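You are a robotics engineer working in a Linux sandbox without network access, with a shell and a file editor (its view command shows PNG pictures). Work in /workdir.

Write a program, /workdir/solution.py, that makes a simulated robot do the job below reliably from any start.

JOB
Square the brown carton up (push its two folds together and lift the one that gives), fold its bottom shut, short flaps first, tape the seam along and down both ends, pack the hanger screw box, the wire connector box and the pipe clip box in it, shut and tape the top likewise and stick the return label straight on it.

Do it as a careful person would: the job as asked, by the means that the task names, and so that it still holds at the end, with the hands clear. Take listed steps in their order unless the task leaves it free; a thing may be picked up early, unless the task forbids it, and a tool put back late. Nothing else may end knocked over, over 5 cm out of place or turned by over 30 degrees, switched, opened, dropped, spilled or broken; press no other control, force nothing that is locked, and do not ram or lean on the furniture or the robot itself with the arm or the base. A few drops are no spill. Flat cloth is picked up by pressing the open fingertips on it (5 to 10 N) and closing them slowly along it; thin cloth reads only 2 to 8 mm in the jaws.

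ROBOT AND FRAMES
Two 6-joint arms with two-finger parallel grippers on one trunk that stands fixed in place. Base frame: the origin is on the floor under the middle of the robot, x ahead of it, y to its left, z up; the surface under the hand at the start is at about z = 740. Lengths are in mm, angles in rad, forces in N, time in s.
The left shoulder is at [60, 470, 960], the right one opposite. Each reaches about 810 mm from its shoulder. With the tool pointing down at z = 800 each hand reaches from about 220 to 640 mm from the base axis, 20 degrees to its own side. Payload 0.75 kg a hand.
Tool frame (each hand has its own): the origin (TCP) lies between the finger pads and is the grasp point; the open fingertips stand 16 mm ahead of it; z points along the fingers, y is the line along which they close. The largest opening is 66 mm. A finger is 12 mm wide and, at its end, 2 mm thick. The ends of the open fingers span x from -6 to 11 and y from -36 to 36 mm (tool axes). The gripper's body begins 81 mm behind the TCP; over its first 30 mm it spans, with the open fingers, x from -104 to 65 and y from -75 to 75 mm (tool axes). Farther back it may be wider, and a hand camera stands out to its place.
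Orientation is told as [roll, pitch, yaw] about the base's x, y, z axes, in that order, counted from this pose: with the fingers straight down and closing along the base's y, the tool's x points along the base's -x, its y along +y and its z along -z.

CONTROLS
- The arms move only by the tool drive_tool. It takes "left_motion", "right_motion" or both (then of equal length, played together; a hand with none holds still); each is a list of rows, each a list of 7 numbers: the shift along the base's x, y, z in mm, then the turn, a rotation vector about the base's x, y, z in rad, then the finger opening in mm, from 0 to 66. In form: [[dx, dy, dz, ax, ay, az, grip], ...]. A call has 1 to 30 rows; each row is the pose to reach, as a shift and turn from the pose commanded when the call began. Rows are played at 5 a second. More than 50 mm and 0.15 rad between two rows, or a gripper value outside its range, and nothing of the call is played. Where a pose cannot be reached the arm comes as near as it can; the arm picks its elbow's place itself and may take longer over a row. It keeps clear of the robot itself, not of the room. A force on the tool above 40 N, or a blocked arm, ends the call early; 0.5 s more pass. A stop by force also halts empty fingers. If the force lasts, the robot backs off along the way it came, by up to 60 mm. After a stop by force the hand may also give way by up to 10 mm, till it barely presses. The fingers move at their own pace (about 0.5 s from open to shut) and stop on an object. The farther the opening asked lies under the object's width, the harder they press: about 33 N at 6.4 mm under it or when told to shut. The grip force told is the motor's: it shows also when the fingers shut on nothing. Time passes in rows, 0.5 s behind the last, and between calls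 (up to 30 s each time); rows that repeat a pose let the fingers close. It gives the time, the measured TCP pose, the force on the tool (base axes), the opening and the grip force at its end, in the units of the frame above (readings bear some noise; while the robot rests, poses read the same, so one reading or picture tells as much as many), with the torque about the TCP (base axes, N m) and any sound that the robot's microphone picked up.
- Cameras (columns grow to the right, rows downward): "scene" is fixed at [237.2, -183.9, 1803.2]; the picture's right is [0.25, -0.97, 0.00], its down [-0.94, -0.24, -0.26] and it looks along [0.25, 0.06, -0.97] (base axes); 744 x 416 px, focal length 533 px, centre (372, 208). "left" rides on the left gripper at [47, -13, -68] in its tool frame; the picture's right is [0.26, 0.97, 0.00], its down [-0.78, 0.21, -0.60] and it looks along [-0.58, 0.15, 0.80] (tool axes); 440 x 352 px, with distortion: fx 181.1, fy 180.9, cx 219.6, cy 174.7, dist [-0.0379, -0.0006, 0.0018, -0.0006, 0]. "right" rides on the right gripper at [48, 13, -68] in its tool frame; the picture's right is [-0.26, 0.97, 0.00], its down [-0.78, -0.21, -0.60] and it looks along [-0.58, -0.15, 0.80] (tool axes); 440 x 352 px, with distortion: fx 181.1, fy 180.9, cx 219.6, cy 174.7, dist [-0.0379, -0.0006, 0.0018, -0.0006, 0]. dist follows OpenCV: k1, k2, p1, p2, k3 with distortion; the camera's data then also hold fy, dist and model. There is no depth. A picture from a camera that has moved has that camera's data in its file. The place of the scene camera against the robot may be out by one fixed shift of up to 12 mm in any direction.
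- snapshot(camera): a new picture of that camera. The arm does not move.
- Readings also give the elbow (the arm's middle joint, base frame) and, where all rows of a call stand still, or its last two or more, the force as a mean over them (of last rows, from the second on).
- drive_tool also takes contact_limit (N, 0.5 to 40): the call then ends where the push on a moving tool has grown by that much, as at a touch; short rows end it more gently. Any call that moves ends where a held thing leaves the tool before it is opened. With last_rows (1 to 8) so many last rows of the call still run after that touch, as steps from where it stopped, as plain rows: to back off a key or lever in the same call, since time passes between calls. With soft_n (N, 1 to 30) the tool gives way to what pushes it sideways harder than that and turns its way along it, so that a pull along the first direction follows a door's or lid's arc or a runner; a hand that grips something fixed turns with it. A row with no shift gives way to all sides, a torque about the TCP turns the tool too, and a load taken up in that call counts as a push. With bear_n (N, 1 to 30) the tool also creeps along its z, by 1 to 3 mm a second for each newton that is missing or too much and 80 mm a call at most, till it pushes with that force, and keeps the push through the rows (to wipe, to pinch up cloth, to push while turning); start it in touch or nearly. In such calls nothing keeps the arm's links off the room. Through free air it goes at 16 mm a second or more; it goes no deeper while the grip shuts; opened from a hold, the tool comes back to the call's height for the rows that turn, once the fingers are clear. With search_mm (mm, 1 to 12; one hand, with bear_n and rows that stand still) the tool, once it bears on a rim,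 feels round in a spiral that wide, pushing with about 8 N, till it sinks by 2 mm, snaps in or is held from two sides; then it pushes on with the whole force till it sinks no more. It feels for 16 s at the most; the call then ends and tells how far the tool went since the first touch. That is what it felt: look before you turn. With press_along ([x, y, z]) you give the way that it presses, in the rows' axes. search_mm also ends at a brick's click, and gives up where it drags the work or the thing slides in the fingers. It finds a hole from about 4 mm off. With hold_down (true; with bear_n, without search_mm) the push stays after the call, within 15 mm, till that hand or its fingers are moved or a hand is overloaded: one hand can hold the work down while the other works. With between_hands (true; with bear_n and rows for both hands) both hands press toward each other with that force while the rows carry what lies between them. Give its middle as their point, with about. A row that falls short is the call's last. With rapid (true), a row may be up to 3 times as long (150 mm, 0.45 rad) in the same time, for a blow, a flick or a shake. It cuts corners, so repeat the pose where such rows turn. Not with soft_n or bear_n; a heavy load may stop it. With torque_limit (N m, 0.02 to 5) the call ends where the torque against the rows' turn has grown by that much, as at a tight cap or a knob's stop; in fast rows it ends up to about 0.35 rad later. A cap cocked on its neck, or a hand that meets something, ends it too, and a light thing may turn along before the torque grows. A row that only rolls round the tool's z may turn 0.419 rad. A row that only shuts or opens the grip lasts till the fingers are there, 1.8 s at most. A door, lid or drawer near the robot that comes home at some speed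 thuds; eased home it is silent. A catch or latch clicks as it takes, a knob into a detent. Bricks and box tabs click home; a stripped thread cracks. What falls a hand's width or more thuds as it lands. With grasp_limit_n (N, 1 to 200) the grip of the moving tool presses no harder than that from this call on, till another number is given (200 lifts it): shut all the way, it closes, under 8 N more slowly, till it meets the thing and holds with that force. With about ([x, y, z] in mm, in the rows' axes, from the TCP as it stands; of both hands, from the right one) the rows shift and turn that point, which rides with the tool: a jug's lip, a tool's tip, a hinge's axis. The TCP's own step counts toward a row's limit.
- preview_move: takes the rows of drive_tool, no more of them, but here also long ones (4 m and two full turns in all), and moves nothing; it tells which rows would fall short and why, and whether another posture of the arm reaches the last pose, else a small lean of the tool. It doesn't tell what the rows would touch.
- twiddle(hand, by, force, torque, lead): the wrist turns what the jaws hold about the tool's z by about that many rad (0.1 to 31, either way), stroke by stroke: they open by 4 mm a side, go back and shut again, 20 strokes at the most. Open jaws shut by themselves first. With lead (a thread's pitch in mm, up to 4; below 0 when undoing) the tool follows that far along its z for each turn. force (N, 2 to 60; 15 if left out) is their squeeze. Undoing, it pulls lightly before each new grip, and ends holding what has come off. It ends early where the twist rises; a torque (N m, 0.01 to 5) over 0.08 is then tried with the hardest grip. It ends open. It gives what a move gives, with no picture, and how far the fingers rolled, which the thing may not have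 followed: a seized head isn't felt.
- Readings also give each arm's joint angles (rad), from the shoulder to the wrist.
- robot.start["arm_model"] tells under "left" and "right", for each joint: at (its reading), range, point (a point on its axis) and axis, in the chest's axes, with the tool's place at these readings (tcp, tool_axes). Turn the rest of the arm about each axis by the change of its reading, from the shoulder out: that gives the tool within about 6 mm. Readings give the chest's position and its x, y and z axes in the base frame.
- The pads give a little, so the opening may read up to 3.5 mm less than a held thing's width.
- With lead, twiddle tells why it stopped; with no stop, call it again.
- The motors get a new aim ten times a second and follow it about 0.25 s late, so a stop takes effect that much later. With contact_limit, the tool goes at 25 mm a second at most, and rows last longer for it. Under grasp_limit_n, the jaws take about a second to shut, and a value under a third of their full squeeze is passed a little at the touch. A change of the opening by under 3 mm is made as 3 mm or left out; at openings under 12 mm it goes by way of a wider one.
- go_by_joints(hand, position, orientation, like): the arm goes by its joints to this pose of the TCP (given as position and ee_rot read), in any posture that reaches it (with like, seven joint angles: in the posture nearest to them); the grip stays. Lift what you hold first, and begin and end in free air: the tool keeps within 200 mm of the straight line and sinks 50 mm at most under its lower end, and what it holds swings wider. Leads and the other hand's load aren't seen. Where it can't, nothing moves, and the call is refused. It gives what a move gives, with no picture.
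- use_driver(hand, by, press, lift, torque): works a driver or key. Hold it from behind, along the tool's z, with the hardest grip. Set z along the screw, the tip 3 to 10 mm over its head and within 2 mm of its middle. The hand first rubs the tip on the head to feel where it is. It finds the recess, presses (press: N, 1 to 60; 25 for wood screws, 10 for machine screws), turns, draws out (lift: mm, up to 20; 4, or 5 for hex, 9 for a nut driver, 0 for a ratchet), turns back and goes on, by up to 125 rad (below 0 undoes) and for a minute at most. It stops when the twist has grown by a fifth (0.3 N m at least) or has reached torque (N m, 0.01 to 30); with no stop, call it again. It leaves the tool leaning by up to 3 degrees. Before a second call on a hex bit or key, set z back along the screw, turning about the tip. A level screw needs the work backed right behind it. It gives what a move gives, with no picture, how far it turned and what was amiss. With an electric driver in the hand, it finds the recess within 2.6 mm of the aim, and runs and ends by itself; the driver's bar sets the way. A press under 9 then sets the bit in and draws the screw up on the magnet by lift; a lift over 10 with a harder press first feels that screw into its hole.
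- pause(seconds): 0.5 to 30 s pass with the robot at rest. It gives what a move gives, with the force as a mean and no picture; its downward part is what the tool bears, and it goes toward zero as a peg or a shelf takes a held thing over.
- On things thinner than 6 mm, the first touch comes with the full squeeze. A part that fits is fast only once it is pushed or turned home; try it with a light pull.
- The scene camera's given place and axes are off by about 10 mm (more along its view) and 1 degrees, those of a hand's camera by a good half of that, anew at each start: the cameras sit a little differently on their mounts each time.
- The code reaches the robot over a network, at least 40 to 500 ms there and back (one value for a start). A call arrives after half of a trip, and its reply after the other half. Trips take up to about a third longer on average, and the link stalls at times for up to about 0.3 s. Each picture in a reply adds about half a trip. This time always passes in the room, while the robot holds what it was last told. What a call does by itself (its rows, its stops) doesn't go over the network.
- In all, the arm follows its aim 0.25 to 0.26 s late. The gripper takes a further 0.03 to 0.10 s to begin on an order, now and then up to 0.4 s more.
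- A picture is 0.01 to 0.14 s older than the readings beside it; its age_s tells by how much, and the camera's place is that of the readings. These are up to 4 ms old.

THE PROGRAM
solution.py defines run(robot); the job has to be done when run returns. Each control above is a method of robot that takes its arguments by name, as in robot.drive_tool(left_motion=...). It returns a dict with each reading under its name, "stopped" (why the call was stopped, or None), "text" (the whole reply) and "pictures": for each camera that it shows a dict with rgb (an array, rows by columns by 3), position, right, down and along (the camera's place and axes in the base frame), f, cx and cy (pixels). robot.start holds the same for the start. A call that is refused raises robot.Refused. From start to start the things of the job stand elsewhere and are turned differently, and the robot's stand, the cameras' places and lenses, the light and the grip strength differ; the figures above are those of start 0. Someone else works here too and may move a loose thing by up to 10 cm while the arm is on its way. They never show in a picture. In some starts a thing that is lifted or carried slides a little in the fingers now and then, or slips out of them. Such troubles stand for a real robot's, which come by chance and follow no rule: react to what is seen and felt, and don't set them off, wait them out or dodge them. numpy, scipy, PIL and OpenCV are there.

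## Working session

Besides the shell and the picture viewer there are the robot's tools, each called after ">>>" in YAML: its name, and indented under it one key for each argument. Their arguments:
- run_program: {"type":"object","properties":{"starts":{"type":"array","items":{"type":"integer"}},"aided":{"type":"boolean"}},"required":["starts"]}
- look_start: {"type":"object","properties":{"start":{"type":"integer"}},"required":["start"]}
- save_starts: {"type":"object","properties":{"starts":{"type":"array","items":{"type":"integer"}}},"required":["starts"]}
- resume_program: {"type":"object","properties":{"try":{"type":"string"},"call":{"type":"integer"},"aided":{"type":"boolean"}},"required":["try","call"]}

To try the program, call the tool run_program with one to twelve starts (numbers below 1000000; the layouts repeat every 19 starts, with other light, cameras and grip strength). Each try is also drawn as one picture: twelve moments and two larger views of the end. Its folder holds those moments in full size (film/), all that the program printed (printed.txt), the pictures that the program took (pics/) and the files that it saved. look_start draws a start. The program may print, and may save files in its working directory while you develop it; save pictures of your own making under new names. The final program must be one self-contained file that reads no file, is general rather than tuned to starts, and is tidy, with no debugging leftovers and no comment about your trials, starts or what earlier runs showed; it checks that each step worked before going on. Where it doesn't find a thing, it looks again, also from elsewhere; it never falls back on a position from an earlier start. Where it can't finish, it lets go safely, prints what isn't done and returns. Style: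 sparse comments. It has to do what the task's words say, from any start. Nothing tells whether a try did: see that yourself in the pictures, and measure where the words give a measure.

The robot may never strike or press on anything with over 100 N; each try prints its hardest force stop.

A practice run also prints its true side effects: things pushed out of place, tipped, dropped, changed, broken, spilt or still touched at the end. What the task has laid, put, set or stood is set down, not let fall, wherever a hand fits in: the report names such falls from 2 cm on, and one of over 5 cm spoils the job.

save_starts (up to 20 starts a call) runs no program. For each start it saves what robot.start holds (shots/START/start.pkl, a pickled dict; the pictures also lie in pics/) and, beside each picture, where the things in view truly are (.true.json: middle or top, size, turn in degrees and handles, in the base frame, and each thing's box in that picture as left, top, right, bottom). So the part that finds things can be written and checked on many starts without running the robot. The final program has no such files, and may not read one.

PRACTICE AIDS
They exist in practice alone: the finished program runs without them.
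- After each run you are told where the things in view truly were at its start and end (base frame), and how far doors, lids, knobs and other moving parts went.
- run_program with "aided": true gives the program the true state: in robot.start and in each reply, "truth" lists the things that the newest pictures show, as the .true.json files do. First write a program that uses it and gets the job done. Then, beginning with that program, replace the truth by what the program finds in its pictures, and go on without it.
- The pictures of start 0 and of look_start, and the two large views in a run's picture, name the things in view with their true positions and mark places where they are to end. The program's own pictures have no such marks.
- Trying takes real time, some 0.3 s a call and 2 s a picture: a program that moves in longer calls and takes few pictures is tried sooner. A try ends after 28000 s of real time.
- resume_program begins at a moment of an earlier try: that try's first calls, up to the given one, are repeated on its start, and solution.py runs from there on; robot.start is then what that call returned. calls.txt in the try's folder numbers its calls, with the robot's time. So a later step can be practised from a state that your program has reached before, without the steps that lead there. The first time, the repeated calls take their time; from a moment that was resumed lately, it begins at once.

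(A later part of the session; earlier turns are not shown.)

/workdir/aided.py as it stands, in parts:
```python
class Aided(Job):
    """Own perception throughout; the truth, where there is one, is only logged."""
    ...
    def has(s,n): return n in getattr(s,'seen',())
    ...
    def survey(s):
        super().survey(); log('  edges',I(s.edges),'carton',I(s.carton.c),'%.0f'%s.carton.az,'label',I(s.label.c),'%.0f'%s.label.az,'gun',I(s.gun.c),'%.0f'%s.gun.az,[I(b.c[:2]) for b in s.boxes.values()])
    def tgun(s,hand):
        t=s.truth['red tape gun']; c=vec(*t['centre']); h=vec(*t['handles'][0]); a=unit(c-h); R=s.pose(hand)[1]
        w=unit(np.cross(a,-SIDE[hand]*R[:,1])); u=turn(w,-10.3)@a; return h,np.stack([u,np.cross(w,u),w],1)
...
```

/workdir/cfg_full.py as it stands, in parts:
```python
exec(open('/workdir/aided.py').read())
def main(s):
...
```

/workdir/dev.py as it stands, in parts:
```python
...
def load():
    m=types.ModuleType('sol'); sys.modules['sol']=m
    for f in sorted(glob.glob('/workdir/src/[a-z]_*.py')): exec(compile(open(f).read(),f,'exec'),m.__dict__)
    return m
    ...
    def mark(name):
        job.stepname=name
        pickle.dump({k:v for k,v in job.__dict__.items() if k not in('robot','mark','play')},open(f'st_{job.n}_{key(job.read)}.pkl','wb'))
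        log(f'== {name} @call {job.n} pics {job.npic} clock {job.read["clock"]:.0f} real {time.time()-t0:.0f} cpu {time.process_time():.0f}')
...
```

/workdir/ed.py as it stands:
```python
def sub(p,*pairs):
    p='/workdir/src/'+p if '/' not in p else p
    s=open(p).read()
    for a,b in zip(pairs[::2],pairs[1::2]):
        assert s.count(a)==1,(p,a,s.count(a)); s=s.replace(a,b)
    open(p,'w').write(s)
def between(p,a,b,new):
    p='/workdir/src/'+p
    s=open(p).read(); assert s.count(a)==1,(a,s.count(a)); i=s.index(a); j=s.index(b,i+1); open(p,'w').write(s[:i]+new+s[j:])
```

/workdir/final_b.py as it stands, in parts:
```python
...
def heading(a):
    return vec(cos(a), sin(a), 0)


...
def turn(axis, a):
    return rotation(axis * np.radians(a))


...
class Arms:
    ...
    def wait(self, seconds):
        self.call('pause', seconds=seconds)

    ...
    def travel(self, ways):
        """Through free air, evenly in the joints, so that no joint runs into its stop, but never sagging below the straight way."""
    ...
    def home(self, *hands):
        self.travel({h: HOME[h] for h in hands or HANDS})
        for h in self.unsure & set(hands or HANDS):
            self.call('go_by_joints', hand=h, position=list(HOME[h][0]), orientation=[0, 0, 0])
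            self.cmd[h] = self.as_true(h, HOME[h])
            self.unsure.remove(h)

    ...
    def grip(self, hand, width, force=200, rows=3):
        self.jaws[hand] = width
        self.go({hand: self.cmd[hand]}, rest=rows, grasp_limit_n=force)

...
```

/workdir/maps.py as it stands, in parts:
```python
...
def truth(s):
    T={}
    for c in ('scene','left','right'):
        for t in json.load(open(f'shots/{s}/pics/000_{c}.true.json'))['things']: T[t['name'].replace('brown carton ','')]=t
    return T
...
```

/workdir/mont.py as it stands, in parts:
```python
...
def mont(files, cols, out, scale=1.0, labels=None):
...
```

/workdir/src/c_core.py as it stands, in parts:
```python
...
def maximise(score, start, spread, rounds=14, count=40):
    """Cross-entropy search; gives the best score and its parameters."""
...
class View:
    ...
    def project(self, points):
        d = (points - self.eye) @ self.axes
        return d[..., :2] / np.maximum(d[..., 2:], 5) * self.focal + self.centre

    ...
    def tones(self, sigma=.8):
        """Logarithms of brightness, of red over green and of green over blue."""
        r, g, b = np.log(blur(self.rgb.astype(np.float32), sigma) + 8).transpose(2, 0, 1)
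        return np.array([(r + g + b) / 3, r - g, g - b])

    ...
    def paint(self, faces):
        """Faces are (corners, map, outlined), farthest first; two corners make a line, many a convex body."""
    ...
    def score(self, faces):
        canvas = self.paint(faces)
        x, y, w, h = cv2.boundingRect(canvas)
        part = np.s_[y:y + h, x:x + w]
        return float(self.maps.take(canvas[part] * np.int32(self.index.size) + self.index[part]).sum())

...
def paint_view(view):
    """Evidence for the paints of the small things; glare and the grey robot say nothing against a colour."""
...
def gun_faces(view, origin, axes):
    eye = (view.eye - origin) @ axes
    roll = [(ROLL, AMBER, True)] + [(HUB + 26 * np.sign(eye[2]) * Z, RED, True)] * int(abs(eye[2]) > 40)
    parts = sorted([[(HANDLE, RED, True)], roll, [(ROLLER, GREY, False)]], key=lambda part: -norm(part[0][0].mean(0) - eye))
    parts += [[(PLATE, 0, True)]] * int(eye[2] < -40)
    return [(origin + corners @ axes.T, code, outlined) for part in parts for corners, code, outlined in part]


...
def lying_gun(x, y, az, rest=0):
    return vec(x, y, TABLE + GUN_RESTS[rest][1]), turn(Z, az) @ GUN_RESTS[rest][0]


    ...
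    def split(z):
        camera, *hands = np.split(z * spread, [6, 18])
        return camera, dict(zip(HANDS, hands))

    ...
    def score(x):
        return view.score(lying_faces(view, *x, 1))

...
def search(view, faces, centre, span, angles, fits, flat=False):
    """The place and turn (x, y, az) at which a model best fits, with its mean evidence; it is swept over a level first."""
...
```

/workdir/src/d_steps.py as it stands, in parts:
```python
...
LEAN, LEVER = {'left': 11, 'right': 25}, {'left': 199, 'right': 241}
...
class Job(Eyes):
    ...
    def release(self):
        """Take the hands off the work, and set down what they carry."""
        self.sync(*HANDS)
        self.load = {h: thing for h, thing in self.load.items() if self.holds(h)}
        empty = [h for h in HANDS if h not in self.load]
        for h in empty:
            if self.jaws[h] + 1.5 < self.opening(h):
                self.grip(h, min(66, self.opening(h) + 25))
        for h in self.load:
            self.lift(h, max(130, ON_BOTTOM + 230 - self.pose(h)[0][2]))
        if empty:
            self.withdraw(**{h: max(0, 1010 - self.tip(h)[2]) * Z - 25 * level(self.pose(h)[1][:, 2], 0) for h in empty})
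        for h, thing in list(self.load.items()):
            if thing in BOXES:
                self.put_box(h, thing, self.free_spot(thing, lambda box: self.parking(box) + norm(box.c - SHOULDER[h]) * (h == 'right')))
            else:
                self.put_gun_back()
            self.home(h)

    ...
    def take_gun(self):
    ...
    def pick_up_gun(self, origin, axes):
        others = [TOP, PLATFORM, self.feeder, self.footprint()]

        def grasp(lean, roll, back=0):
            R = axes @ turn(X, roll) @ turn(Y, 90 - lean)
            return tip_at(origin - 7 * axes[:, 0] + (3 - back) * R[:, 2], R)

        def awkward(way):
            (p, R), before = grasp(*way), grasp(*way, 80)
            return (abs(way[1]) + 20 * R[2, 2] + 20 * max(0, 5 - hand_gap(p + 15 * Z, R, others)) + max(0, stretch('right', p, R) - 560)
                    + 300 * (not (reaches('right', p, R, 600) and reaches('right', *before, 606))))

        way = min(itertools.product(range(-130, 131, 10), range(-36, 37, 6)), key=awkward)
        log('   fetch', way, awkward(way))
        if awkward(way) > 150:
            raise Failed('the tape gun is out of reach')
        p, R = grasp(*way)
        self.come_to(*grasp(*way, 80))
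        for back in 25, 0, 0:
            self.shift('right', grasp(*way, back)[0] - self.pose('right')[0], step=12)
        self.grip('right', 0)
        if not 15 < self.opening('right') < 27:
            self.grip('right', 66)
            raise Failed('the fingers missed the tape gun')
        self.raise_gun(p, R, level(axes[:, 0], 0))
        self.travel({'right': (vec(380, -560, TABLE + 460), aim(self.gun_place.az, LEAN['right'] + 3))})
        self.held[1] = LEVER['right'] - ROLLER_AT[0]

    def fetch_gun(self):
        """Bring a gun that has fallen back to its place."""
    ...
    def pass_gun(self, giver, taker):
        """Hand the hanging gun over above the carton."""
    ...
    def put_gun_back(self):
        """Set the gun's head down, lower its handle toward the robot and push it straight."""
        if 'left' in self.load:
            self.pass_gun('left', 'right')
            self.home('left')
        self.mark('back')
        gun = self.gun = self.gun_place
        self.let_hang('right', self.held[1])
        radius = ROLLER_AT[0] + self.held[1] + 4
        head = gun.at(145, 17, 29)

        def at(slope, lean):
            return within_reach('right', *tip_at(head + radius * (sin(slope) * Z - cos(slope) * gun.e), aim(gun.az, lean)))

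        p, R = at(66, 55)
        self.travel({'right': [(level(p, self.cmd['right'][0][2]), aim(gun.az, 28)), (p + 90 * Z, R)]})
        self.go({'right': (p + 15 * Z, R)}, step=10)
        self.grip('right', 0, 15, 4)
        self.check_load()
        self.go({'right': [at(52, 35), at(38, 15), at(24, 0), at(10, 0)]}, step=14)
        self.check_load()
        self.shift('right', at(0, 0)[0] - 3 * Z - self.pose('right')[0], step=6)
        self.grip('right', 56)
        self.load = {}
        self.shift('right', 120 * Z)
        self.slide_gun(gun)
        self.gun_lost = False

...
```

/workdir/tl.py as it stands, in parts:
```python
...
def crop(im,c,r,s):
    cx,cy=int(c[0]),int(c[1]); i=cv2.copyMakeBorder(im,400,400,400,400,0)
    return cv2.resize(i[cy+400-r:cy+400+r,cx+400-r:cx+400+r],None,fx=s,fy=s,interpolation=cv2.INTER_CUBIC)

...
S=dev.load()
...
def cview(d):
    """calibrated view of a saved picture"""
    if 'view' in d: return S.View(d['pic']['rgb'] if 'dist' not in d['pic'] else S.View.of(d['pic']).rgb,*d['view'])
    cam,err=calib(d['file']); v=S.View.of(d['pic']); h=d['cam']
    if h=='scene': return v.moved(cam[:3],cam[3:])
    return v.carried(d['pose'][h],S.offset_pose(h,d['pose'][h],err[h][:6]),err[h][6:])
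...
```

```bash
cd /workdir; grep -n "^LEAN\|^LEVER" src/*.py; sed -n '/def see_held_gun/,/def see_handle/p' src/c_eyes.py; sed -n '/^def hanging_gun/,/^def [a-z_]*(/p' src/c_core.py; python3 - <<'E'
import glob,re
rows=[]
for f in sorted(glob.glob('/workdir/runs/1[34]?_start*/log.txt')):
    L=open(f).read().split('\n')
    for i,l in enumerate(L):
        if l.startswith('== back'):
            seg=L[i+1:i+14]; h=[s for s in seg if 'held share' in s]
            if not h: continue
            j=seg.index(h[0]); c=[s for s in seg[j+1:] if s.startswith('#')][:5]
            if len(c)<5: continue
            g=lambda s:re.search(r'R\(.*?,.*?,(.*?)\) lag\(.*?,.*?,(.*?)\) F\(.*?,.*?,(.*?)\) g(\d+)',s).groups()
            try: rows.append((f.split('/')[-2],h[0].split('share')[1].strip(),[g(s) for s in c[1:4]],any('!!' in s for s in c)))
            except: pass
import numpy as np
H=np.array([[float(x) for x in r[1].split('[')[1].strip(']').split()] for r in rows])
print(len(rows),'percentiles'); print(np.percentile(H,[0,5,25,50,75,95,100],axis=0).round(1))
print('lag z at end of descent',np.percentile([int(r[2][0][1]) for r in rows],[0,5,25,50,75,95,100]))
for r,h in zip(rows,H):
    if r[3] or abs(h[0]-30)>9 or h[1]>24 or int(r[2][0][1])<3: print(r)
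E
```

```text
src/d_steps.py:3:LEAN, LEVER = {'left': 11, 'right': 25}, {'left': 199, 'right': 241}
    def see_held_gun(self, hand, *cameras):
        held = fit_hanging([self.view(camera) for camera in cameras], hand, self.pose(hand), self.held)
        if held is not None:
            self.held = held
        origin, axes = hanging_gun(hand, (0 * Z, np.eye(3)), *self.held)
        self.nose = origin + axes @ ROLLER_AT

    def see_handle(self):
def hanging_gun(hand, pose, lean, along, across, aside):
    """The gun's frame in a hand: it swings between the fingertips by lean, and its handle's middle lies off them."""
    p, R = pose
    u, v = sin(lean) * R[:, 0] + cos(lean) * R[:, 2], -SIDE[hand] * R[:, 1]
    axes = np.stack([u, v, np.cross(u, v)], 1)
    return p + TIP * R[:, 2] + axes @ vec(along, across, aside), axes


def fit_hanging(views, hand, pose, guess):
126 percentiles
[[-18.1  -5.7  -3.  -31.4]
 [ 17.2   1.2  -1.3 -14.6]
 [ 23.9   5.6  -0.5 -11.1]
 [ 27.4  10.7   0.3  -8.4]
 [ 31.6  14.    0.8  -5.6]
 [ 35.5  19.6   3.1  -1.2]
 [ 42.7  24.5   6.8   6.2]]
lag z at end of descent [ 5.   7.  10.  12.  28.5 35.  39. ]
('134_start76', '0.49 [ 7.7  3.3  0.8 -4.9]', [('971', '39', '3', '22'), ('971', '39', '2', '22'), ('793', '31', '2', '22')], False)
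('134_start77', '0.52 [30.2  3.6  2.3  6.2]', [('976', '34', '4', '23'), ('974', '36', '1', '23'), ('951', '-126', '-1', '0')], True)
('134_start78', '0.62 [17.4 -1.5  0.6 -4. ]', [('966', '38', '1', '22'), ('966', '39', '1', '22'), ('792', '25', '2', '22')], False)
('134_start78', '0.61 [17.8  0.   1.3 -1.9]', [('967', '39', '2', '22'), ('967', '40', '-1', '22'), ('792', '26', '3', '22')], False)
('134_start82', '0.44 [-18.1  12.2  -3.    0.2]', [('1268', '34', '8', '22'), ('1233', '34', '7', '22'), ('1200', '33', '6', '22')], False)
('134_start83', '0.53 [ 14.2  16.6   4.3 -14. ]', [('1008', '13', '1', '22'), ('1008', '15', '-3', '22'), ('824', '-6', '3', '23')], False)
('134_start86', '0.54 [30.3  7.8  0.  -1.1]', [('993', '23', '12', '22'), ('978', '36', '2', '0'), ('836', '-17', '4', '0')], True)
('134_start87', '0.69 [19.2 11.5 -0.3  2.6]', [('992', '27', '10', '22'), ('984', '33', '5', '22'), ('795', '39', '2', '22')], False)
('135_start91', '0.58 [39.9 12.4 -0.  -1.5]', [('1007', '12', '1', '22'), ('1007', '11', '-1', '22'), ('826', '12', '3', '22')], False)
('135_start91', '0.50 [39.9  2.9  3.5 -8.8]', [('999', '11', '1', '22'), ('999', '11', '1', '22'), ('822', '14', '3', '22')], False)
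('135_start91', '0.56 [42.7 10.6  0.2 -1.1]', [('1007', '11', '1', '22'), ('1005', '12', '-1', '22'), ('826', '12', '3', '22')], False)
('135_start95', '0.77 [25.3 24.5  0.7 -8.5]', [('994', '36', '3', '22'), ('994', '36', '3', '22'), ('796', '32', '2', '22')], False)
('135_start96', '0.61 [ 20.2   5.5   2.4 -12.3]', [('1002', '10', '2', '22'), ('1002', '10', '-0', '22'), ('824', '2', '2', '22')], False)
('135_start97', '0.33 [ 23.3   9.   -1.2 -22.6]', [('1006', '7', '0', '22'), ('1006', '9', '2', '22'), ('944', '-124', '-1', '0')], True)
('139_start102', '0.61 [20.4  4.4 -0.  -5.1]', [('995', '15', '-1', '22'), ('992', '19', '-1', '22'), ('823', '-7', '3', '22')], False)
('139_start104', '0.71 [20.4  6.6 -0.6 -2.1]', [('1008', '6', '0', '0'), ('1008', '0', '1', '0'), ('838', '-4', '4', '0')], True)
('139_start108', '0.54 [19.  20.1 -0.5 -6.4]', [('1015', '8', '2', '22'), ('1014', '12', '-1', '22'), ('826', '-0', '3', '22')], False)
('139_start108', '0.54 [18.3 15.7  1.1 -7.3]', [('1012', '7', '-0', '22'), ('1011', '11', '1', '22'), ('826', '-1', '2', '22')], False)
('139_start111', '0.62 [ 16.4  10.3  -1.2 -11. ]', [('1007', '12', '1', '22'), ('1006', '10', '1', '22'), ('827', '-1', '2', '22')], False)
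('142_start1002', '0.72 [ 15.8   7.3  -0.7 -14.5]', [('1005', '6', '1', '22'), ('1005', '9', '2', '22'), ('826', '6', '3', '22')], False)
('142_start113', '0.57 [17.2 12.7  6.8 -9.8]', [('1006', '13', '-0', '22'), ('1006', '13', '0', '22'), ('823', '6', '2', '22')], False)
('142_start113', '0.61 [19.4 12.7  5.4 -8.9]', [('1003', '16', '1', '22'), ('1002', '17', '1', '22'), ('821', '8', '3', '23')], False)
('142_start116', '0.52 [ 6.1 10.   0.6 -4.7]', [('1007', '7', '1', '22'), ('1007', '9', '0', '22'), ('901', '-81', '1', '2')], True)
('142_start122', '0.66 [18.1  6.4  1.5 -2.6]', [('1001', '11', '1', '22'), ('999', '14', '-2', '22'), ('824', '11', '2', '22')], False)
('142_start122', '0.69 [18.5  5.4  1.5 -4.1]', [('1000', '11', '-1', '22'), ('1000', '12', '-1', '22'), ('825', '10', '4', '22')], False)
```

```bash
cd /workdir; cat > /tmp/e1.py <<'E'
from ed import *
sub('src/d_steps.py',
"""        self.travel({'right': (vec(380, -560, TABLE + 460), aim(self.gun_place.az, LEAN['right'] + 3))})
        self.held[1] = LEVER""","""        self.held[1] = LEVER""",
"""            self.pass_gun('left', 'right')
            self.home('left')
        self.mark('back')
""","""            self.pass_gun('left', 'right')
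            self.home('left')
        else:
            self.travel({'right': (vec(380, -560, TABLE + 460), aim(self.gun_place.az, LEAN['right'] + 3))})
        self.mark('back')
""")
E
PYTHONPATH=.:$PYTHONPATH python3 /tmp/e1.py
cat > cfg.py <<'E'
exec(open('/workdir/aided.py').read())
import traceback
orig=Aided.see_fallen_gun
def sfg(s):
    try: o,A=orig(s)
    finally: t=s.truth['red tape gun']; log('   truth',t['handles'],t['centre'],t.get('tilt'),s.has('red tape gun'))
    log('   found',o,o+A@vec(93,17,0),A[2]); return o,A
Aided.see_fallen_gun=sfg
go0=Aided.go
def go(s,ways,**o):
    w=ways.get('right')
    if getattr(s,'drop',None) is not None and isinstance(w,list) and len(w)==4 and traceback.extract_stack()[-2].name=='put_gun_back':
        k,s.drop=s.drop,None
        if k: go0(s,{'right':w[:k]},**o)
        p,R=s.cmd['right']; s.jaws['right']=0
        go0(s,{'right':(p,turn(heading(s.gun_place.az),-22)@R)}) if s.twist else 0
        s.grip('right',66); s.wait(1); return False
    return go0(s,ways,**o)
Aided.go=go
def main(s):
    s.watch=0
    s.survey()
    for i,(k,tw) in enumerate(((0,1),(0,0),(1,1),(1,0))):
        s.mark(f'drop {i}')
        try:
            s.take_gun(); s.drop,s.twist=k,tw; s.put_gun_back()
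        except Failed as e: log('Trouble in test',e)
        for j in range(4):
            try:
                s.release(); s.fetch_gun(); log('FETCHED'); break
            except Exception as e: log('Trouble',e,'' if isinstance(e,Failed) else traceback.format_exc()[-600:])
        else: return
E
```

```text
(no output)
```

>>> run_program:
  starts: [1021,116]
  aided: true

```text
start 1021: the program ran to its end; ended at 751 s after 359 calls; force stops 0; side effects: none; picture: runs/153_start1021/film.png
truly, at the start (base frame, mm): brown carton middle [449.0, -262.0, 742.0], turned -104.0 degrees; hanger screw box middle [351.0, 96.0, 760.0], turned -93.0 degrees; brown carton inside top [406.0, -251.0, 828.0], turned -104.0 degrees; wire connector box middle [475.0, 209.0, 760.0], turned 83.0 degrees; pipe clip box middle [372.0, -27.0, 758.0], turned -175.0 degrees; return label middle [509.0, -2.0, 815.0], turned -59.0 degrees; brown carton left bottom flap middle [370.0, -205.0, 749.0], turned to 0.0 degrees (shut 90.0, open 0.0); brown carton front bottom flap middle [358.0, -238.0, 742.0], turned to 0.0 degrees (shut 90.0, open 0.0); brown carton left wall middle [457.0, -228.0, 749.0], turned to 2.0 degrees (shut 90.0, open 0.0); brown carton back bottom flap middle [315.0, -403.0, 752.0], turned to 0.0 degrees (shut 90.0, open 0.0); label feeder middle [531.0, 11.0, 777.0], turned -59.0 degrees; brown carton left top flap middle [545.0, -250.0, 749.0], turned to 0.0 degrees (shut 90.0, open 0.0); brown carton back wall middle [406.0, -426.0, 752.0], turned to 178.0 degrees (shut 90.0, open 0.0); brown carton front top flap middle [540.0, -285.0, 742.0], turned to 0.0 degrees (shut 90.0, open 0.0); brown carton back top flap middle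 [497.0, -450.0, 752.0], turned to 0.0 degrees (shut 90.0, open 0.0)
truly, at the end (base frame, mm): hanger screw box middle [351.0, 96.0, 760.0], turned -93.0 degrees; brown carton inside top [406.0, -250.0, 828.0], turned -104.0 degrees; wire connector box middle [475.0, 209.0, 760.0], turned 83.0 degrees; pipe clip box middle [372.0, -27.0, 758.0], turned -175.0 degrees; return label middle [509.0, -2.0, 815.0], turned -59.0 degrees; brown carton back bottom flap middle [315.0, -402.0, 752.0], turned to 0.1 degrees (shut 90.0, open 0.0); brown carton back wall middle [406.0, -426.0, 752.0], turned to 178.0 degrees (shut 90.0, open 0.0); red tape gun middle [488.0, -648.0, 769.0], turned -3.0 degrees; brown carton back top flap middle [497.0, -449.0, 751.0], turned to 0.5 degrees (shut 90.0, open 0.0)
truly, parts that move: brown carton left bottom flap turns from 90 (shut) to 0 (open) degrees: 0 at the start, 0 to 0.1 on the way, 0.1 at the end; brown carton front bottom flap turns from 90 (shut) to 0 (open) degrees: 0 at the start, 0 to 0.1 on the way, 0.1 at the end; brown carton left wall turns from 90 (shut) to 0 (open) degrees: 2 at the start, 2 to 2 on the way, 2 at the end; brown carton back bottom flap turns from 90 (shut) to 0 (open) degrees: 0 at the start, 0 to 0.1 on the way, 0.1 at the end; brown carton left top flap turns from 90 (shut) to 0 (open) degrees: 0 at the start, 0 to 0.1 on the way, 0.1 at the end; brown carton back wall turns from 90 (shut) to 0 (open) degrees: 178 at the start, 178 to 178 on the way, 178 at the end; brown carton front top flap turns from 90 (shut) to 0 (open) degrees: 0 at the start, 0 to 0 on the way, 0 at the end; brown carton back top flap turns from 90 (shut) to 0 (open) degrees: 0 at the start, 0 to 0.5 on the way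, 0.5 at the end

start 116: the program ran to its end; ended at 421 s after 254 calls; force stops 0; side effects: none; picture: runs/153_start116/film.png
truly, at the start (base frame, mm): brown carton middle [447.0, -212.0, 742.0], turned -95.0 degrees; hanger screw box middle [294.0, -19.0, 760.0], turned 108.0 degrees; brown carton inside top [402.0, -208.0, 828.0], turned -95.0 degrees; wire connector box middle [452.0, 189.0, 760.0], turned 29.0 degrees; pipe clip box middle [400.0, 37.0, 758.0], turned -53.0 degrees; return label middle [582.0, 50.0, 815.0], turned -126.0 degrees; brown carton left bottom flap middle [360.0, -169.0, 749.0], turned to 0.0 degrees (shut 90.0, open 0.0); brown carton front bottom flap middle [353.0, -204.0, 742.0], turned to 0.0 degrees (shut 90.0, open 0.0); brown carton left wall middle [450.0, -177.0, 749.0], turned to 2.0 degrees (shut 90.0, open 0.0); brown carton back bottom flap middle [339.0, -373.0, 752.0], turned to 0.0 degrees (shut 90.0, open 0.0); brown carton left top flap middle [539.0, -184.0, 749.0], turned to 0.0 degrees (shut 90.0, open 0.0); brown carton front top flap middle [540.0, -220.0, 742.0], turned to 0.0 degrees (shut 90.0, open 0.0); brown carton back wall middle [432.0, -381.0, 752.0], turned to 178.0 degrees (shut 90.0, open 0.0); brown carton back top flap middle [526.0, -389.0, 752.0], turned to 0.0 degrees (shut 90.0, open 0.0); label feeder middle [603.0, 35.0, 777.0], turned -126.0 degrees
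truly, at the end (base frame, mm): hanger screw box middle [294.0, -19.0, 760.0], turned 108.0 degrees; brown carton inside top [402.0, -208.0, 828.0], turned -95.0 degrees; wire connector box middle [452.0, 189.0, 760.0], turned 29.0 degrees; pipe clip box middle [400.0, 37.0, 758.0], turned -53.0 degrees; return label middle [582.0, 50.0, 815.0], turned -126.0 degrees; brown carton back bottom flap middle [339.0, -373.0, 752.0], turned to 0.0 degrees (shut 90.0, open 0.0); brown carton back wall middle [432.0, -381.0, 752.0], turned to 178.0 degrees (shut 90.0, open 0.0); brown carton back top flap middle [526.0, -389.0, 752.0], turned to 0.0 degrees (shut 90.0, open 0.0); brown carton front bottom flap middle [353.0, -204.0, 742.0], turned to 0.0 degrees (shut 90.0, open 0.0); brown carton left bottom flap middle [360.0, -169.0, 749.0], turned to 0.0 degrees (shut 90.0, open 0.0); brown carton left wall middle [450.0, -177.0, 749.0], turned to 2.0 degrees (shut 90.0, open 0.0); red tape gun middle [575.0, -672.0, 827.0], turned -15.0 degrees; brown carton front top flap middle [540.0, -220.0, 742.0], turned to 0.0 degrees (shut 90.0, open 0.0); brown carton left top flap middle [539.0, -184.0, 749.0], turned to 0.0 degrees (shut 90.0, open 0.0)
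truly, parts that move: brown carton left bottom flap turns from 90 (shut) to 0 (open) degrees: 0 at the start, 0 to 0 on the way, 0 at the end; brown carton front bottom flap turns from 90 (shut) to 0 (open) degrees: 0 at the start, 0 to 0 on the way, 0 at the end; brown carton left wall turns from 90 (shut) to 0 (open) degrees: 2 at the start, 2 to 2 on the way, 2 at the end; brown carton back bottom flap turns from 90 (shut) to 0 (open) degrees: 0 at the start, 0 to 0 on the way, 0 at the end; brown carton left top flap turns from 90 (shut) to 0 (open) degrees: 0 at the start, 0 to 0 on the way, 0 at the end; brown carton front top flap turns from 90 (shut) to 0 (open) degrees: 0 at the start, 0 to 0 on the way, 0 at the end; brown carton back wall turns from 90 (shut) to 0 (open) degrees: 178 at the start, 178 to 178 on the way, 178 at the end; brown carton back top flap turns from 90 (shut) to 0 (open) degrees: 0 at the start, 0 to 0 on the way, 0 at the end
```

```bash
cd /workdir; for s in 1021 116; do echo "--- $s"; grep -v "^#\|share\|^ *$" runs/153_start$s/log.txt | grep "== drop\|truth\|found\|Trouble\|FETCH\|fetch\|gun off" | cut -c1-150; done; grep -n "fetch " -A9 runs/153_start116/log.txt | tail -22 | cut -c1-150
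```

```text
--- 1021
== drop 0 @call 35 pics 20 clock 78 real 83 cpu 20
Trouble in test the tape gun slipped from the fingers
   truth [[512.0, -582.0, 778.0]] [542.0, -672.0, 791.0] 90 True
   found [ 508.1 -593.2  772. ] [ 534.5 -682.4  788.8] [ 0.4 -0.9  0. ]
   truth [[504.0, -591.0, 769.0]] [484.0, -684.0, 769.0] 0 True
   found [ 491.4 -603.4  769. ] [ 471.8 -695.8  769. ] [0. 0. 1.]
   fetch (-90, 0) -20.0
   gun off by [8.8 0.1 0. ] 0.4
FETCHED
== drop 1 @call 111 pics 38 clock 236 real 255 cpu 42
Trouble in test the tape gun slipped from the fingers
   truth [[483.0, -635.0, 772.0]] [532.0, -715.0, 789.0] 90 True
   found [ 476.9 -647.2  772. ] [ 525.1 -726.8  788.8] [ 0.4 -0.9  0. ]
   truth [[477.0, -639.0, 769.0]] [503.0, -731.0, 769.0] 0 True
   found [ 467.1 -651.5  769. ] [ 493.5 -742.3  769. ] [0. 0. 1.]
   fetch (-90, 0) -20.0
   gun off by [8.9 0.7 0. ] 0.5
FETCHED
== drop 2 @call 185 pics 56 clock 391 real 425 cpu 63
Trouble in test the tape gun slipped from the fingers
   truth [[334.0, -830.0, 769.0]] [428.0, -817.0, 769.0] 0 True
   found [ 328.8 -834.5  769. ] [ 422.3 -820.3  769. ] [0. 0. 1.]
   fetch (-90, 0) -20.0
   gun off by [4.3 0.4 0. ] 0.3
FETCHED
== drop 3 @call 243 pics 69 clock 506 real 549 cpu 76
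Trouble in test the tape gun slipped from the fingers
   truth [[343.0, -683.0, 772.0]] [436.0, -671.0, 789.0] 90 True
   found [ 339.8 -685.7  772. ] [ 432.1 -674.6  788.8] [ 0.4 -0.9  0. ]
   truth [[346.0, -682.0, 769.0]] [440.0, -697.0, 769.0] 0 True
   found [ 337.8 -687.3  769. ] [ 244.6 -671.2  769. ] [0. 0. 1.]
   fetch (-90, 0) -20.0
Trouble the tape gun is not to be seen 
   truth [[378.0, -658.0, 761.0]] [471.0, -678.0, 767.0] 176 True
   found [ 367.3 -660.8  766. ] [ 459.4 -682.1  766. ] [ 0.  0. -1.]
   fetch (90, 0) -20.0
   gun off by [ 7.2 -0.2  0. ] 0.1
FETCHED
--- 116
== drop 0 @call 50 pics 25 clock 102 real 115 cpu 30
Trouble in test the tape gun slipped from the fingers
   truth [[436.0, -676.0, 772.0]] [529.0, -685.0, 789.0] 90 True
   found [ 431.7 -688.   772. ] [ 524.2 -698.4  788.8] [ 0.4 -0.9  0. ]
   truth [[440.0, -667.0, 769.0]] [522.0, -715.0, 769.0] 0 True
   found [ 434.8 -682.2  769. ] [ 517.4 -728.3  769. ] [0. 0. 1.]
   fetch (-90, 0) -20.0
   gun off by [-3.3  2.5  0. ] 0.7
FETCHED
== drop 1 @call 125 pics 43 clock 233 real 264 cpu 49
Trouble in test the tape gun slipped from the fingers
   truth [[462.0, -824.0, 769.0]] [539.0, -767.0, 769.0] 0 True
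   found [ 454.3 -831.4  769. ] [ 530.1 -774.8  769. ] [0. 0. 1.]
   fetch (-90, 0) -20.0
   gun off by [-2.5  0.9  0. ] 0.7
FETCHED
== drop 2 @call 183 pics 56 clock 331 real 377 cpu 61
Trouble in test the tape gun slipped from the fingers
   truth [[527.0, -660.0, 908.0]] [575.0, -672.0, 827.0] 90 True
Trouble the tape gun is not to be seen 
   truth [[527.0, -660.0, 908.0]] [575.0, -672.0, 827.0] 90 True
Trouble the tape gun is not to be seen 
   truth [[527.0, -660.0, 908.0]] [575.0, -672.0, 827.0] 90 True
Trouble the tape gun is not to be seen 
   truth [[527.0, -660.0, 908.0]] [575.0, -672.0, 827.0] 90 True
Trouble the tape gun is not to be seen 
90:   fetch (-90, 0) -20.0
91-#105 R(429,-679,862) lag(0,0,-0) F(1,-2,3) g66
92-#106 R(428,-676,806) lag(2,-2,1) F(2,-1,4) g66
93-#107 R(429,-676,781) lag(2,-3,2) F(-2,1,4) g66
94-#108 R(428,-676,779) lag(3,-4,5) F(-7,5,2) g66
95-#109 R(427,-678,779) lag(4,-2,5) F(-7,4,2) g22
96-#110 R(438,-694,1078) lag(-2,6,24) F(2,-2,-9) g22
97-#111 R(382,-565,1189) lag(-5,6,16) F(9,-5,5) g22
98-== back @call 111 pics 40 clock 208 real 235 cpu 48
99-#112 R(383,-563,1188) lag(-3,3,12) F(7,-4,2) g22
--
146:   fetch (-90, 0) -20.0
147-#161 R(448,-833,858) lag(1,-3,4) F(-0,1,2) g66
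148-#162 R(446,-833,857) lag(3,-3,9) F(-9,9,-1) g66
149-#163 R(446,-834,857) lag(4,-3,14) F(2,-2,-0) g66
150-#164 R(448,-836,817) lag(4,-2,4) F(2,-2,4) g66
151-#165 R(449,-835,783) lag(3,-1,3) F(2,-3,4) g66
152-#166 R(448,-834,779) lag(3,-1,6) F(4,-4,2) g66
153-#167 R(448,-833,778) lag(3,-2,8) F(4,-3,2) g22
154-#168 R(405,-743,1079) lag(-4,5,23) F(2,-2,-10) g22
155-#169 R(384,-566,1188) lag(-8,8,17) F(9,-4,4) g22
```

```bash
cd /workdir; sed -n '/^def find_fallen_gun/,/^def taped/p' src/c_core.py; sed -n '/^def gun_view/,/^def [a-z_]*(/p' src/c_core.py; grep -n "fallen" runs/153_start1021/log.txt | tail -6 | cut -c1-260; grep -n "fallen" runs/153_start116/log.txt | tail -3 | cut -c1-260; python3 - <<'E'
import pickle,glob
for run,lo,hi in ('153_start1021',262,300),('153_start116',190,225):
    print(run,[f.split('/')[-1][:-4] for f in sorted(glob.glob(f'/workdir/runs/{run}/p/*.pkl')) if lo<int(f.split('/')[-1][:4])<hi and 'see_fallen_gun' in pickle.load(open(f,'rb'))['who']])
E
```

```text
def find_fallen_gun(views):
    """The gun's frame, however it has come to rest; any red patch may be its handle."""
    views, spots, fits = [paint_view(view) for view in views], [], []
    for view in views:
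        _, _, stats, middles = cv2.connectedComponentsWithStats(np.uint8(view.maps[RED] > .3))
        spots += [(view, middles[i]) for i in 1 + np.argsort(-stats[1:, 4])[:3] if stats[i, 4] > 80]
    for rest, (_, height) in enumerate(GUN_RESTS):
        def score(x):
            return sum(view.score(gun_faces(view, *lying_gun(*x, rest))) for view in views)

        places = [view.on_level(spot, TABLE + height) for view, spot in spots]
        seeds = [max(((*p[:2], az) for az in range(0, 360, 12)), key=score) for p in places if 200 < p[0] < 850 and p[1] < 200]
        fits += [(*maximise(score, seed, (15, 15, 6), 10, 24), rest) for seed in sorted(seeds, key=score)[-3:]]
    log('   fallen', [(round(fit), I(x), rest) for fit, x, rest in sorted(fits, key=lambda fit: -fit[0])[::3]])
    fit, x, rest = max(fits, key=lambda fit: fit[0], default=(0, 0, 0))
    return lying_gun(*x, rest) if fit > 1000 else None


def taped(scene, close, k, side):
258:   fallen [(9528, '(338,-685,7)', 3), (6776, '(341,-687,8)', 4), (5192, '(338,-688,178)', 0), (4959, '(331,-689,177)', 1), (16, '(173,-528,171)', 2)]
260:   fallen [(11534, '(340,-686,7)', 3), (8835, '(343,-686,8)', 4), (6205, '(338,-688,179)', 0), (5909, '(330,-689,176)', 1), (0, '(190,-677,185)', 2)]
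275:   fallen [(4802, '(337,-686,161)', 0), (4120, '(327,-684,160)', 1), (3324, '(333,-691,157)', 4), (3039, '(336,-685,152)', 3), (0, '(124,-485,164)', 2)]
277:   fallen [(5354, '(338,-687,160)', 0), (4104, '(327,-684,160)', 1), (2995, '(333,-689,161)', 4), (2865, '(336,-685,154)', 3), (-462, '(206,-663,157)', 2)]
315:   fallen [(4546, '(367,-661,-3)', 1), (2375, '(342,-660,176)', 0), (1949, '(368,-662,-3)', 4), (1561, '(346,-659,173)', 3), (-5540, '(491,-652,340)', 2)]
317:   fallen [(5873, '(367,-661,-3)', 1), (2833, '(343,-659,175)', 0), (2653, '(368,-663,-4)', 4), (1725, '(344,-661,176)', 3), (-5867, '(453,-664,-4)', 2)]
210:   fallen [(-1444, '(788,-980,337)', 4), (-1771, '(641,-719,315)', 1), (-1783, '(808,-967,311)', 3), (-2242, '(917,-1091,272)', 0), (-3235, '(578,-700,336)', 4)]
219:   fallen [(-1504, '(521,-672,343)', 2), (-1780, '(636,-715,315)', 1), (-2430, '(657,-783,307)', 3), (-3597, '(630,-747,284)', 0)]
228:   fallen [(-1040, '(1018,-1223,320)', 0), (-1708, '(795,-939,320)', 4), (-1766, '(634,-714,316)', 1), (-2321, '(706,-830,307)', 3), (-3224, '(582,-699,335)', 4)]
153_start1021 ['0271_scene', '0273_right', '0275_right', '0277_right', '0279_right', '0289_scene', '0291_right', '0293_right', '0295_right', '0297_right']
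153_start116 ['0212_scene', '0214_right', '0216_right', '0218_right', '0224_scene']
```

```bash
cd /workdir; cat > /tmp/t.py <<'E'
from tl import *
ims=[]
for run,ns,x,rest in (('153_start1021',('0289','0291','0293','0297'),(340,-686,-19),0),('153_start116',('0212','0214','0216','0218'),(521,-672,343),2)):
    V=[cview(load(f'{run}/{n}')) for n in ns]; P=[S.paint_view(v) for v in V]
    sc=lambda x:sum(p.score(S.gun_faces(p,*S.lying_gun(*x,rest))) for p in P)
    fit,x=S.maximise(sc,x,(8,8,4),10,24); print(run,fit,x,[round(p.score(S.gun_faces(p,*S.lying_gun(*x,rest)))) for p in P])
    for v,p in zip(V,P):
        im=v.rgb[...,::-1].copy(); c=p.paint(S.gun_faces(p,*S.lying_gun(*x,rest))); 
        if c.shape==im.shape[:2]: im[c>=S.EDGES]=(255,255,0)
        else: print(c.shape,im.shape)
        ims.append(crop(im,v.project(S.lying_gun(*x,rest)[0]),160,1.4))
mont(ims,4,'/workdir/v/a.png',1.0,['']*8)
E
PYTHONPATH=.:$PYTHONPATH python3 /tmp/t.py; sed -n '/^def paint_view/,/^def [a-z_]*(/p' src/c_core.py
```

```text
153_start1021 6976.1011962890625 [ 342.5 -687.7  -18.3] [1492, 1167, 2505, 1812]
153_start116 -1429.4736022949219 [ 519.6 -672.1  344.2] [-18, -1213, 867, -1066]
def paint_view(view):
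    """Evidence for the paints of the small things; glare and the grey robot say nothing against a colour."""
    tones = view.tones()
    light, red, yellow = tones
    light, neutral = light - np.percentile(light, 85), ramp(abs(red) + abs(yellow), .28, .12)
    tints = [ramp(-red, -.02, .16), ramp(-yellow, -.04, .16), np.minimum(ramp(red, .18, .45), ramp(yellow, .1, .3)),
             np.minimum(ramp(red, .25, .5), ramp(yellow, .4, .2)), np.minimum(ramp(yellow, .4, .65), ramp(red, .1, .3))]
    white = np.minimum(neutral, ramp(light, -.5, -.15))
    pale = np.minimum(ramp(abs(red) + abs(yellow), .42, .18), ramp(light, -1.6, -.6))
    shades = [np.maximum(white, -.3), .5 * pale, -.8 * np.maximum(white, 0), np.minimum(neutral, ramp(light, -.25, -.55))]
    view.weigh(shades + [tint * (1 - neutral) / 2 * (light > -2.1) for tint in tints], 4 * edge_maps(steps(tones), .08))
    return view


def oblong(k, e0, e1, half, *heights):
```

View /workdir/v/a.png

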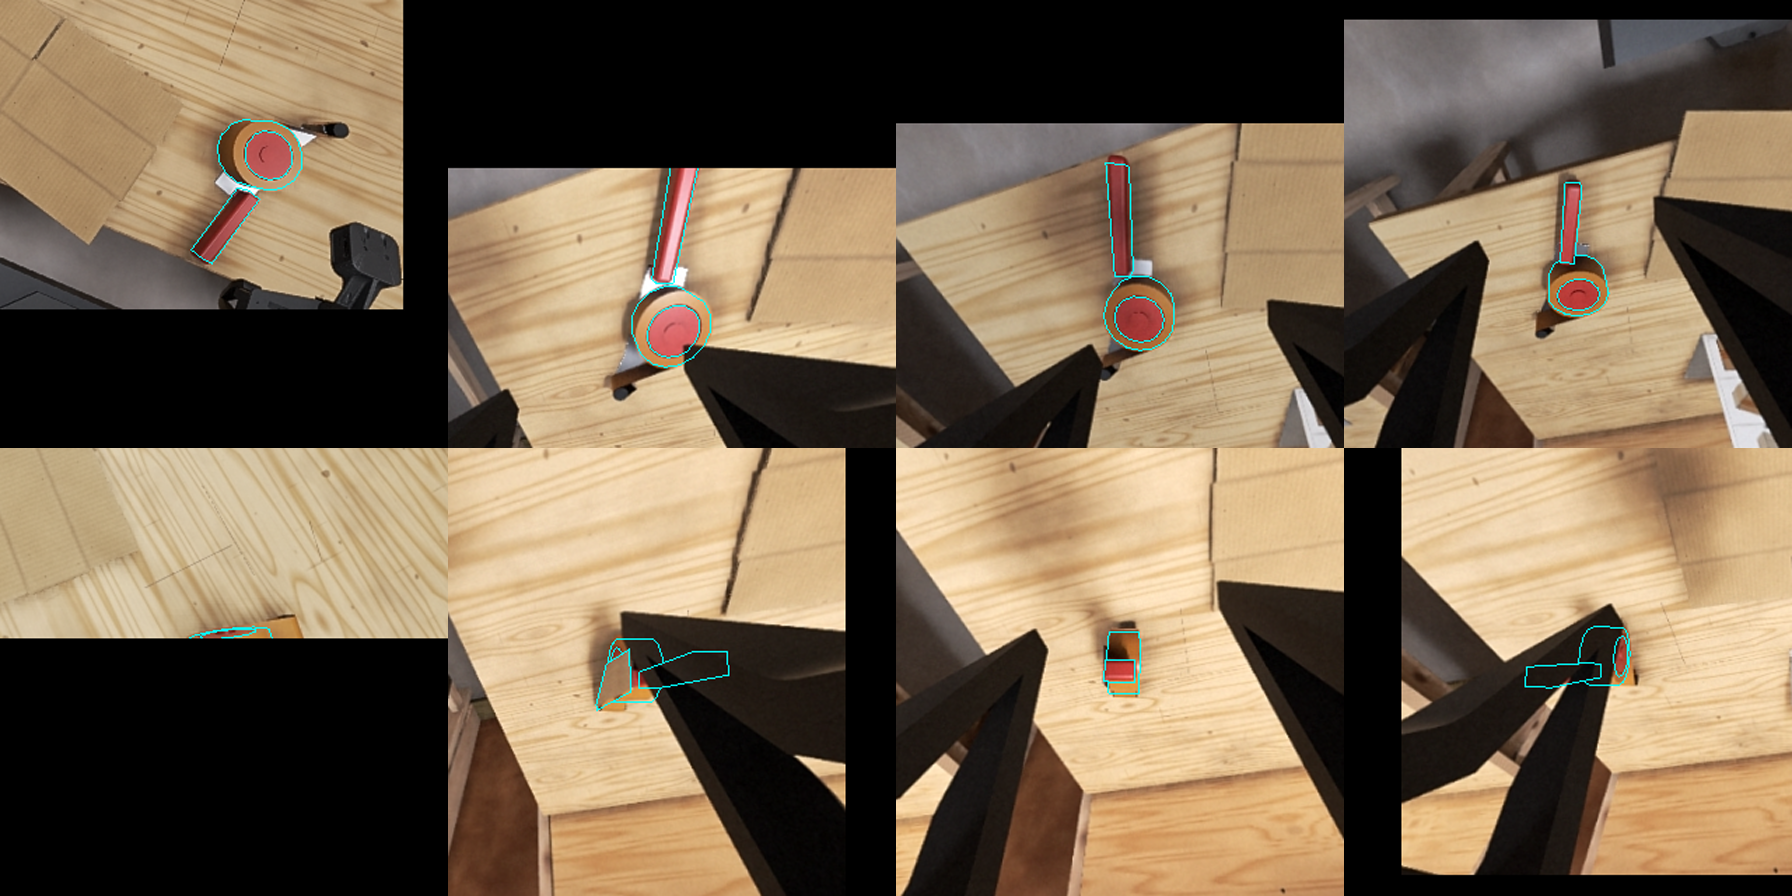

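```bash
cd /workdir; sed -n '/    def weigh/,/^[a-zA-Z#]/p' src/c_core.py | head -50; sed -n '/    def tones/,/    def [a-z_]*(/p' src/c_core.py; cat > /tmp/t.py <<'E'
from tl import *
for n in '153_start116/0214','153_start1021/0291':
    v=cview(load(n)); l=v.tones()[0]; l=l-np.percentile(l,85); print(np.percentile(l[250:330,340:430],[5,25,50,75,95]), np.percentile(l[230:300,20:110],[5,25,50,75,95]))
    p=S.paint_view(v); print([np.round(np.mean(m[250:330,340:430]),2) for m in p.maps])
E
PYTHONPATH=.:$PYTHONPATH python3 /tmp/t.py
```

```text
    def weigh(self, regions, edges):
        self.maps = np.zeros((EDGES + 8, *self.shape), np.float32)
        self.maps[1:1 + len(regions)], self.maps[EDGES:] = regions, edges
        self.index = np.arange(self.maps[0].size).reshape(self.shape)

    def paint(self, faces):
        """Faces are (corners, map, outlined), farthest first; two corners make a line, many a convex body."""
        canvas = np.zeros(self.shape, np.uint8)
        pixels, at = np.rint(16 * self.project(np.concatenate([face[0] for face in faces]))).astype(np.int32), 0
        for corners, code, outlined in faces:
            ring, at = pixels[at:at + len(corners)], at + len(corners)
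            if len(ring) > 4:
                ring = cv2.convexHull(ring)[:, 0]
            if len(ring) > 2:
                cv2.fillConvexPoly(canvas, ring, int(code), 8, 4)
            if outlined:
                ring = ring.tolist()
                for a, b in zip(ring, ring[1:] + ring[:1]):
                    cv2.line(canvas, a, b, EDGES + round(math.atan2(b[1] - a[1], b[0] - a[0]) * 8 / math.pi) % 8, 1, 8, 4)
        return canvas

    def score(self, faces):
        canvas = self.paint(faces)
        x, y, w, h = cv2.boundingRect(canvas)
        part = np.s_[y:y + h, x:x + w]
        return float(self.maps.take(canvas[part] * np.int32(self.index.size) + self.index[part]).sum())

    def share(self, faces):
        """The mean evidence over the painted pixels."""
        return self.score(faces) / max(np.count_nonzero(self.paint(faces)), 50)


def panel(view, origin, u, v):
    def tones(self, sigma=.8):
        """Logarithms of brightness, of red over green and of green over blue."""
        r, g, b = np.log(blur(self.rgb.astype(np.float32), sigma) + 8).transpose(2, 0, 1)
        return np.array([(r + g + b) / 3, r - g, g - b])

    def weigh(self, regions, edges):
[-2.9 -2.8 -2.6 -1.7 -0.2] [-2.  -1.9 -1.9 -0.4  0. ]
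[np.float32(0.0), np.float32(-0.3), np.float32(-0.5), np.float32(0.0), np.float32(-0.41), np.float32(-0.4), np.float32(-0.4), np.float32(-0.2), np.float32(-0.39), np.float32(-0.39), np.float32(-0.02), np.float32(-0.13), np.float32(0.08), np.float32(-0.01), np.float32(0.21), np.float32(-0.19), np.float32(-0.25), np.float32(-0.26)]
[-2.8 -2.6 -2.4 -0.3 -0.1] [-2.1 -2.  -1.9 -0.4 -0. ]
[np.float32(0.0), np.float32(-0.3), np.float32(-0.5), np.float32(0.0), np.float32(-0.26), np.float32(-0.48), np.float32(-0.48), np.float32(-0.25), np.float32(-0.43), np.float32(-0.47), np.float32(-0.01), np.float32(-0.12), np.float32(0.11), np.float32(-0.01), np.float32(0.17), np.float32(-0.19), np.float32(-0.19), np.float32(-0.23)]
```

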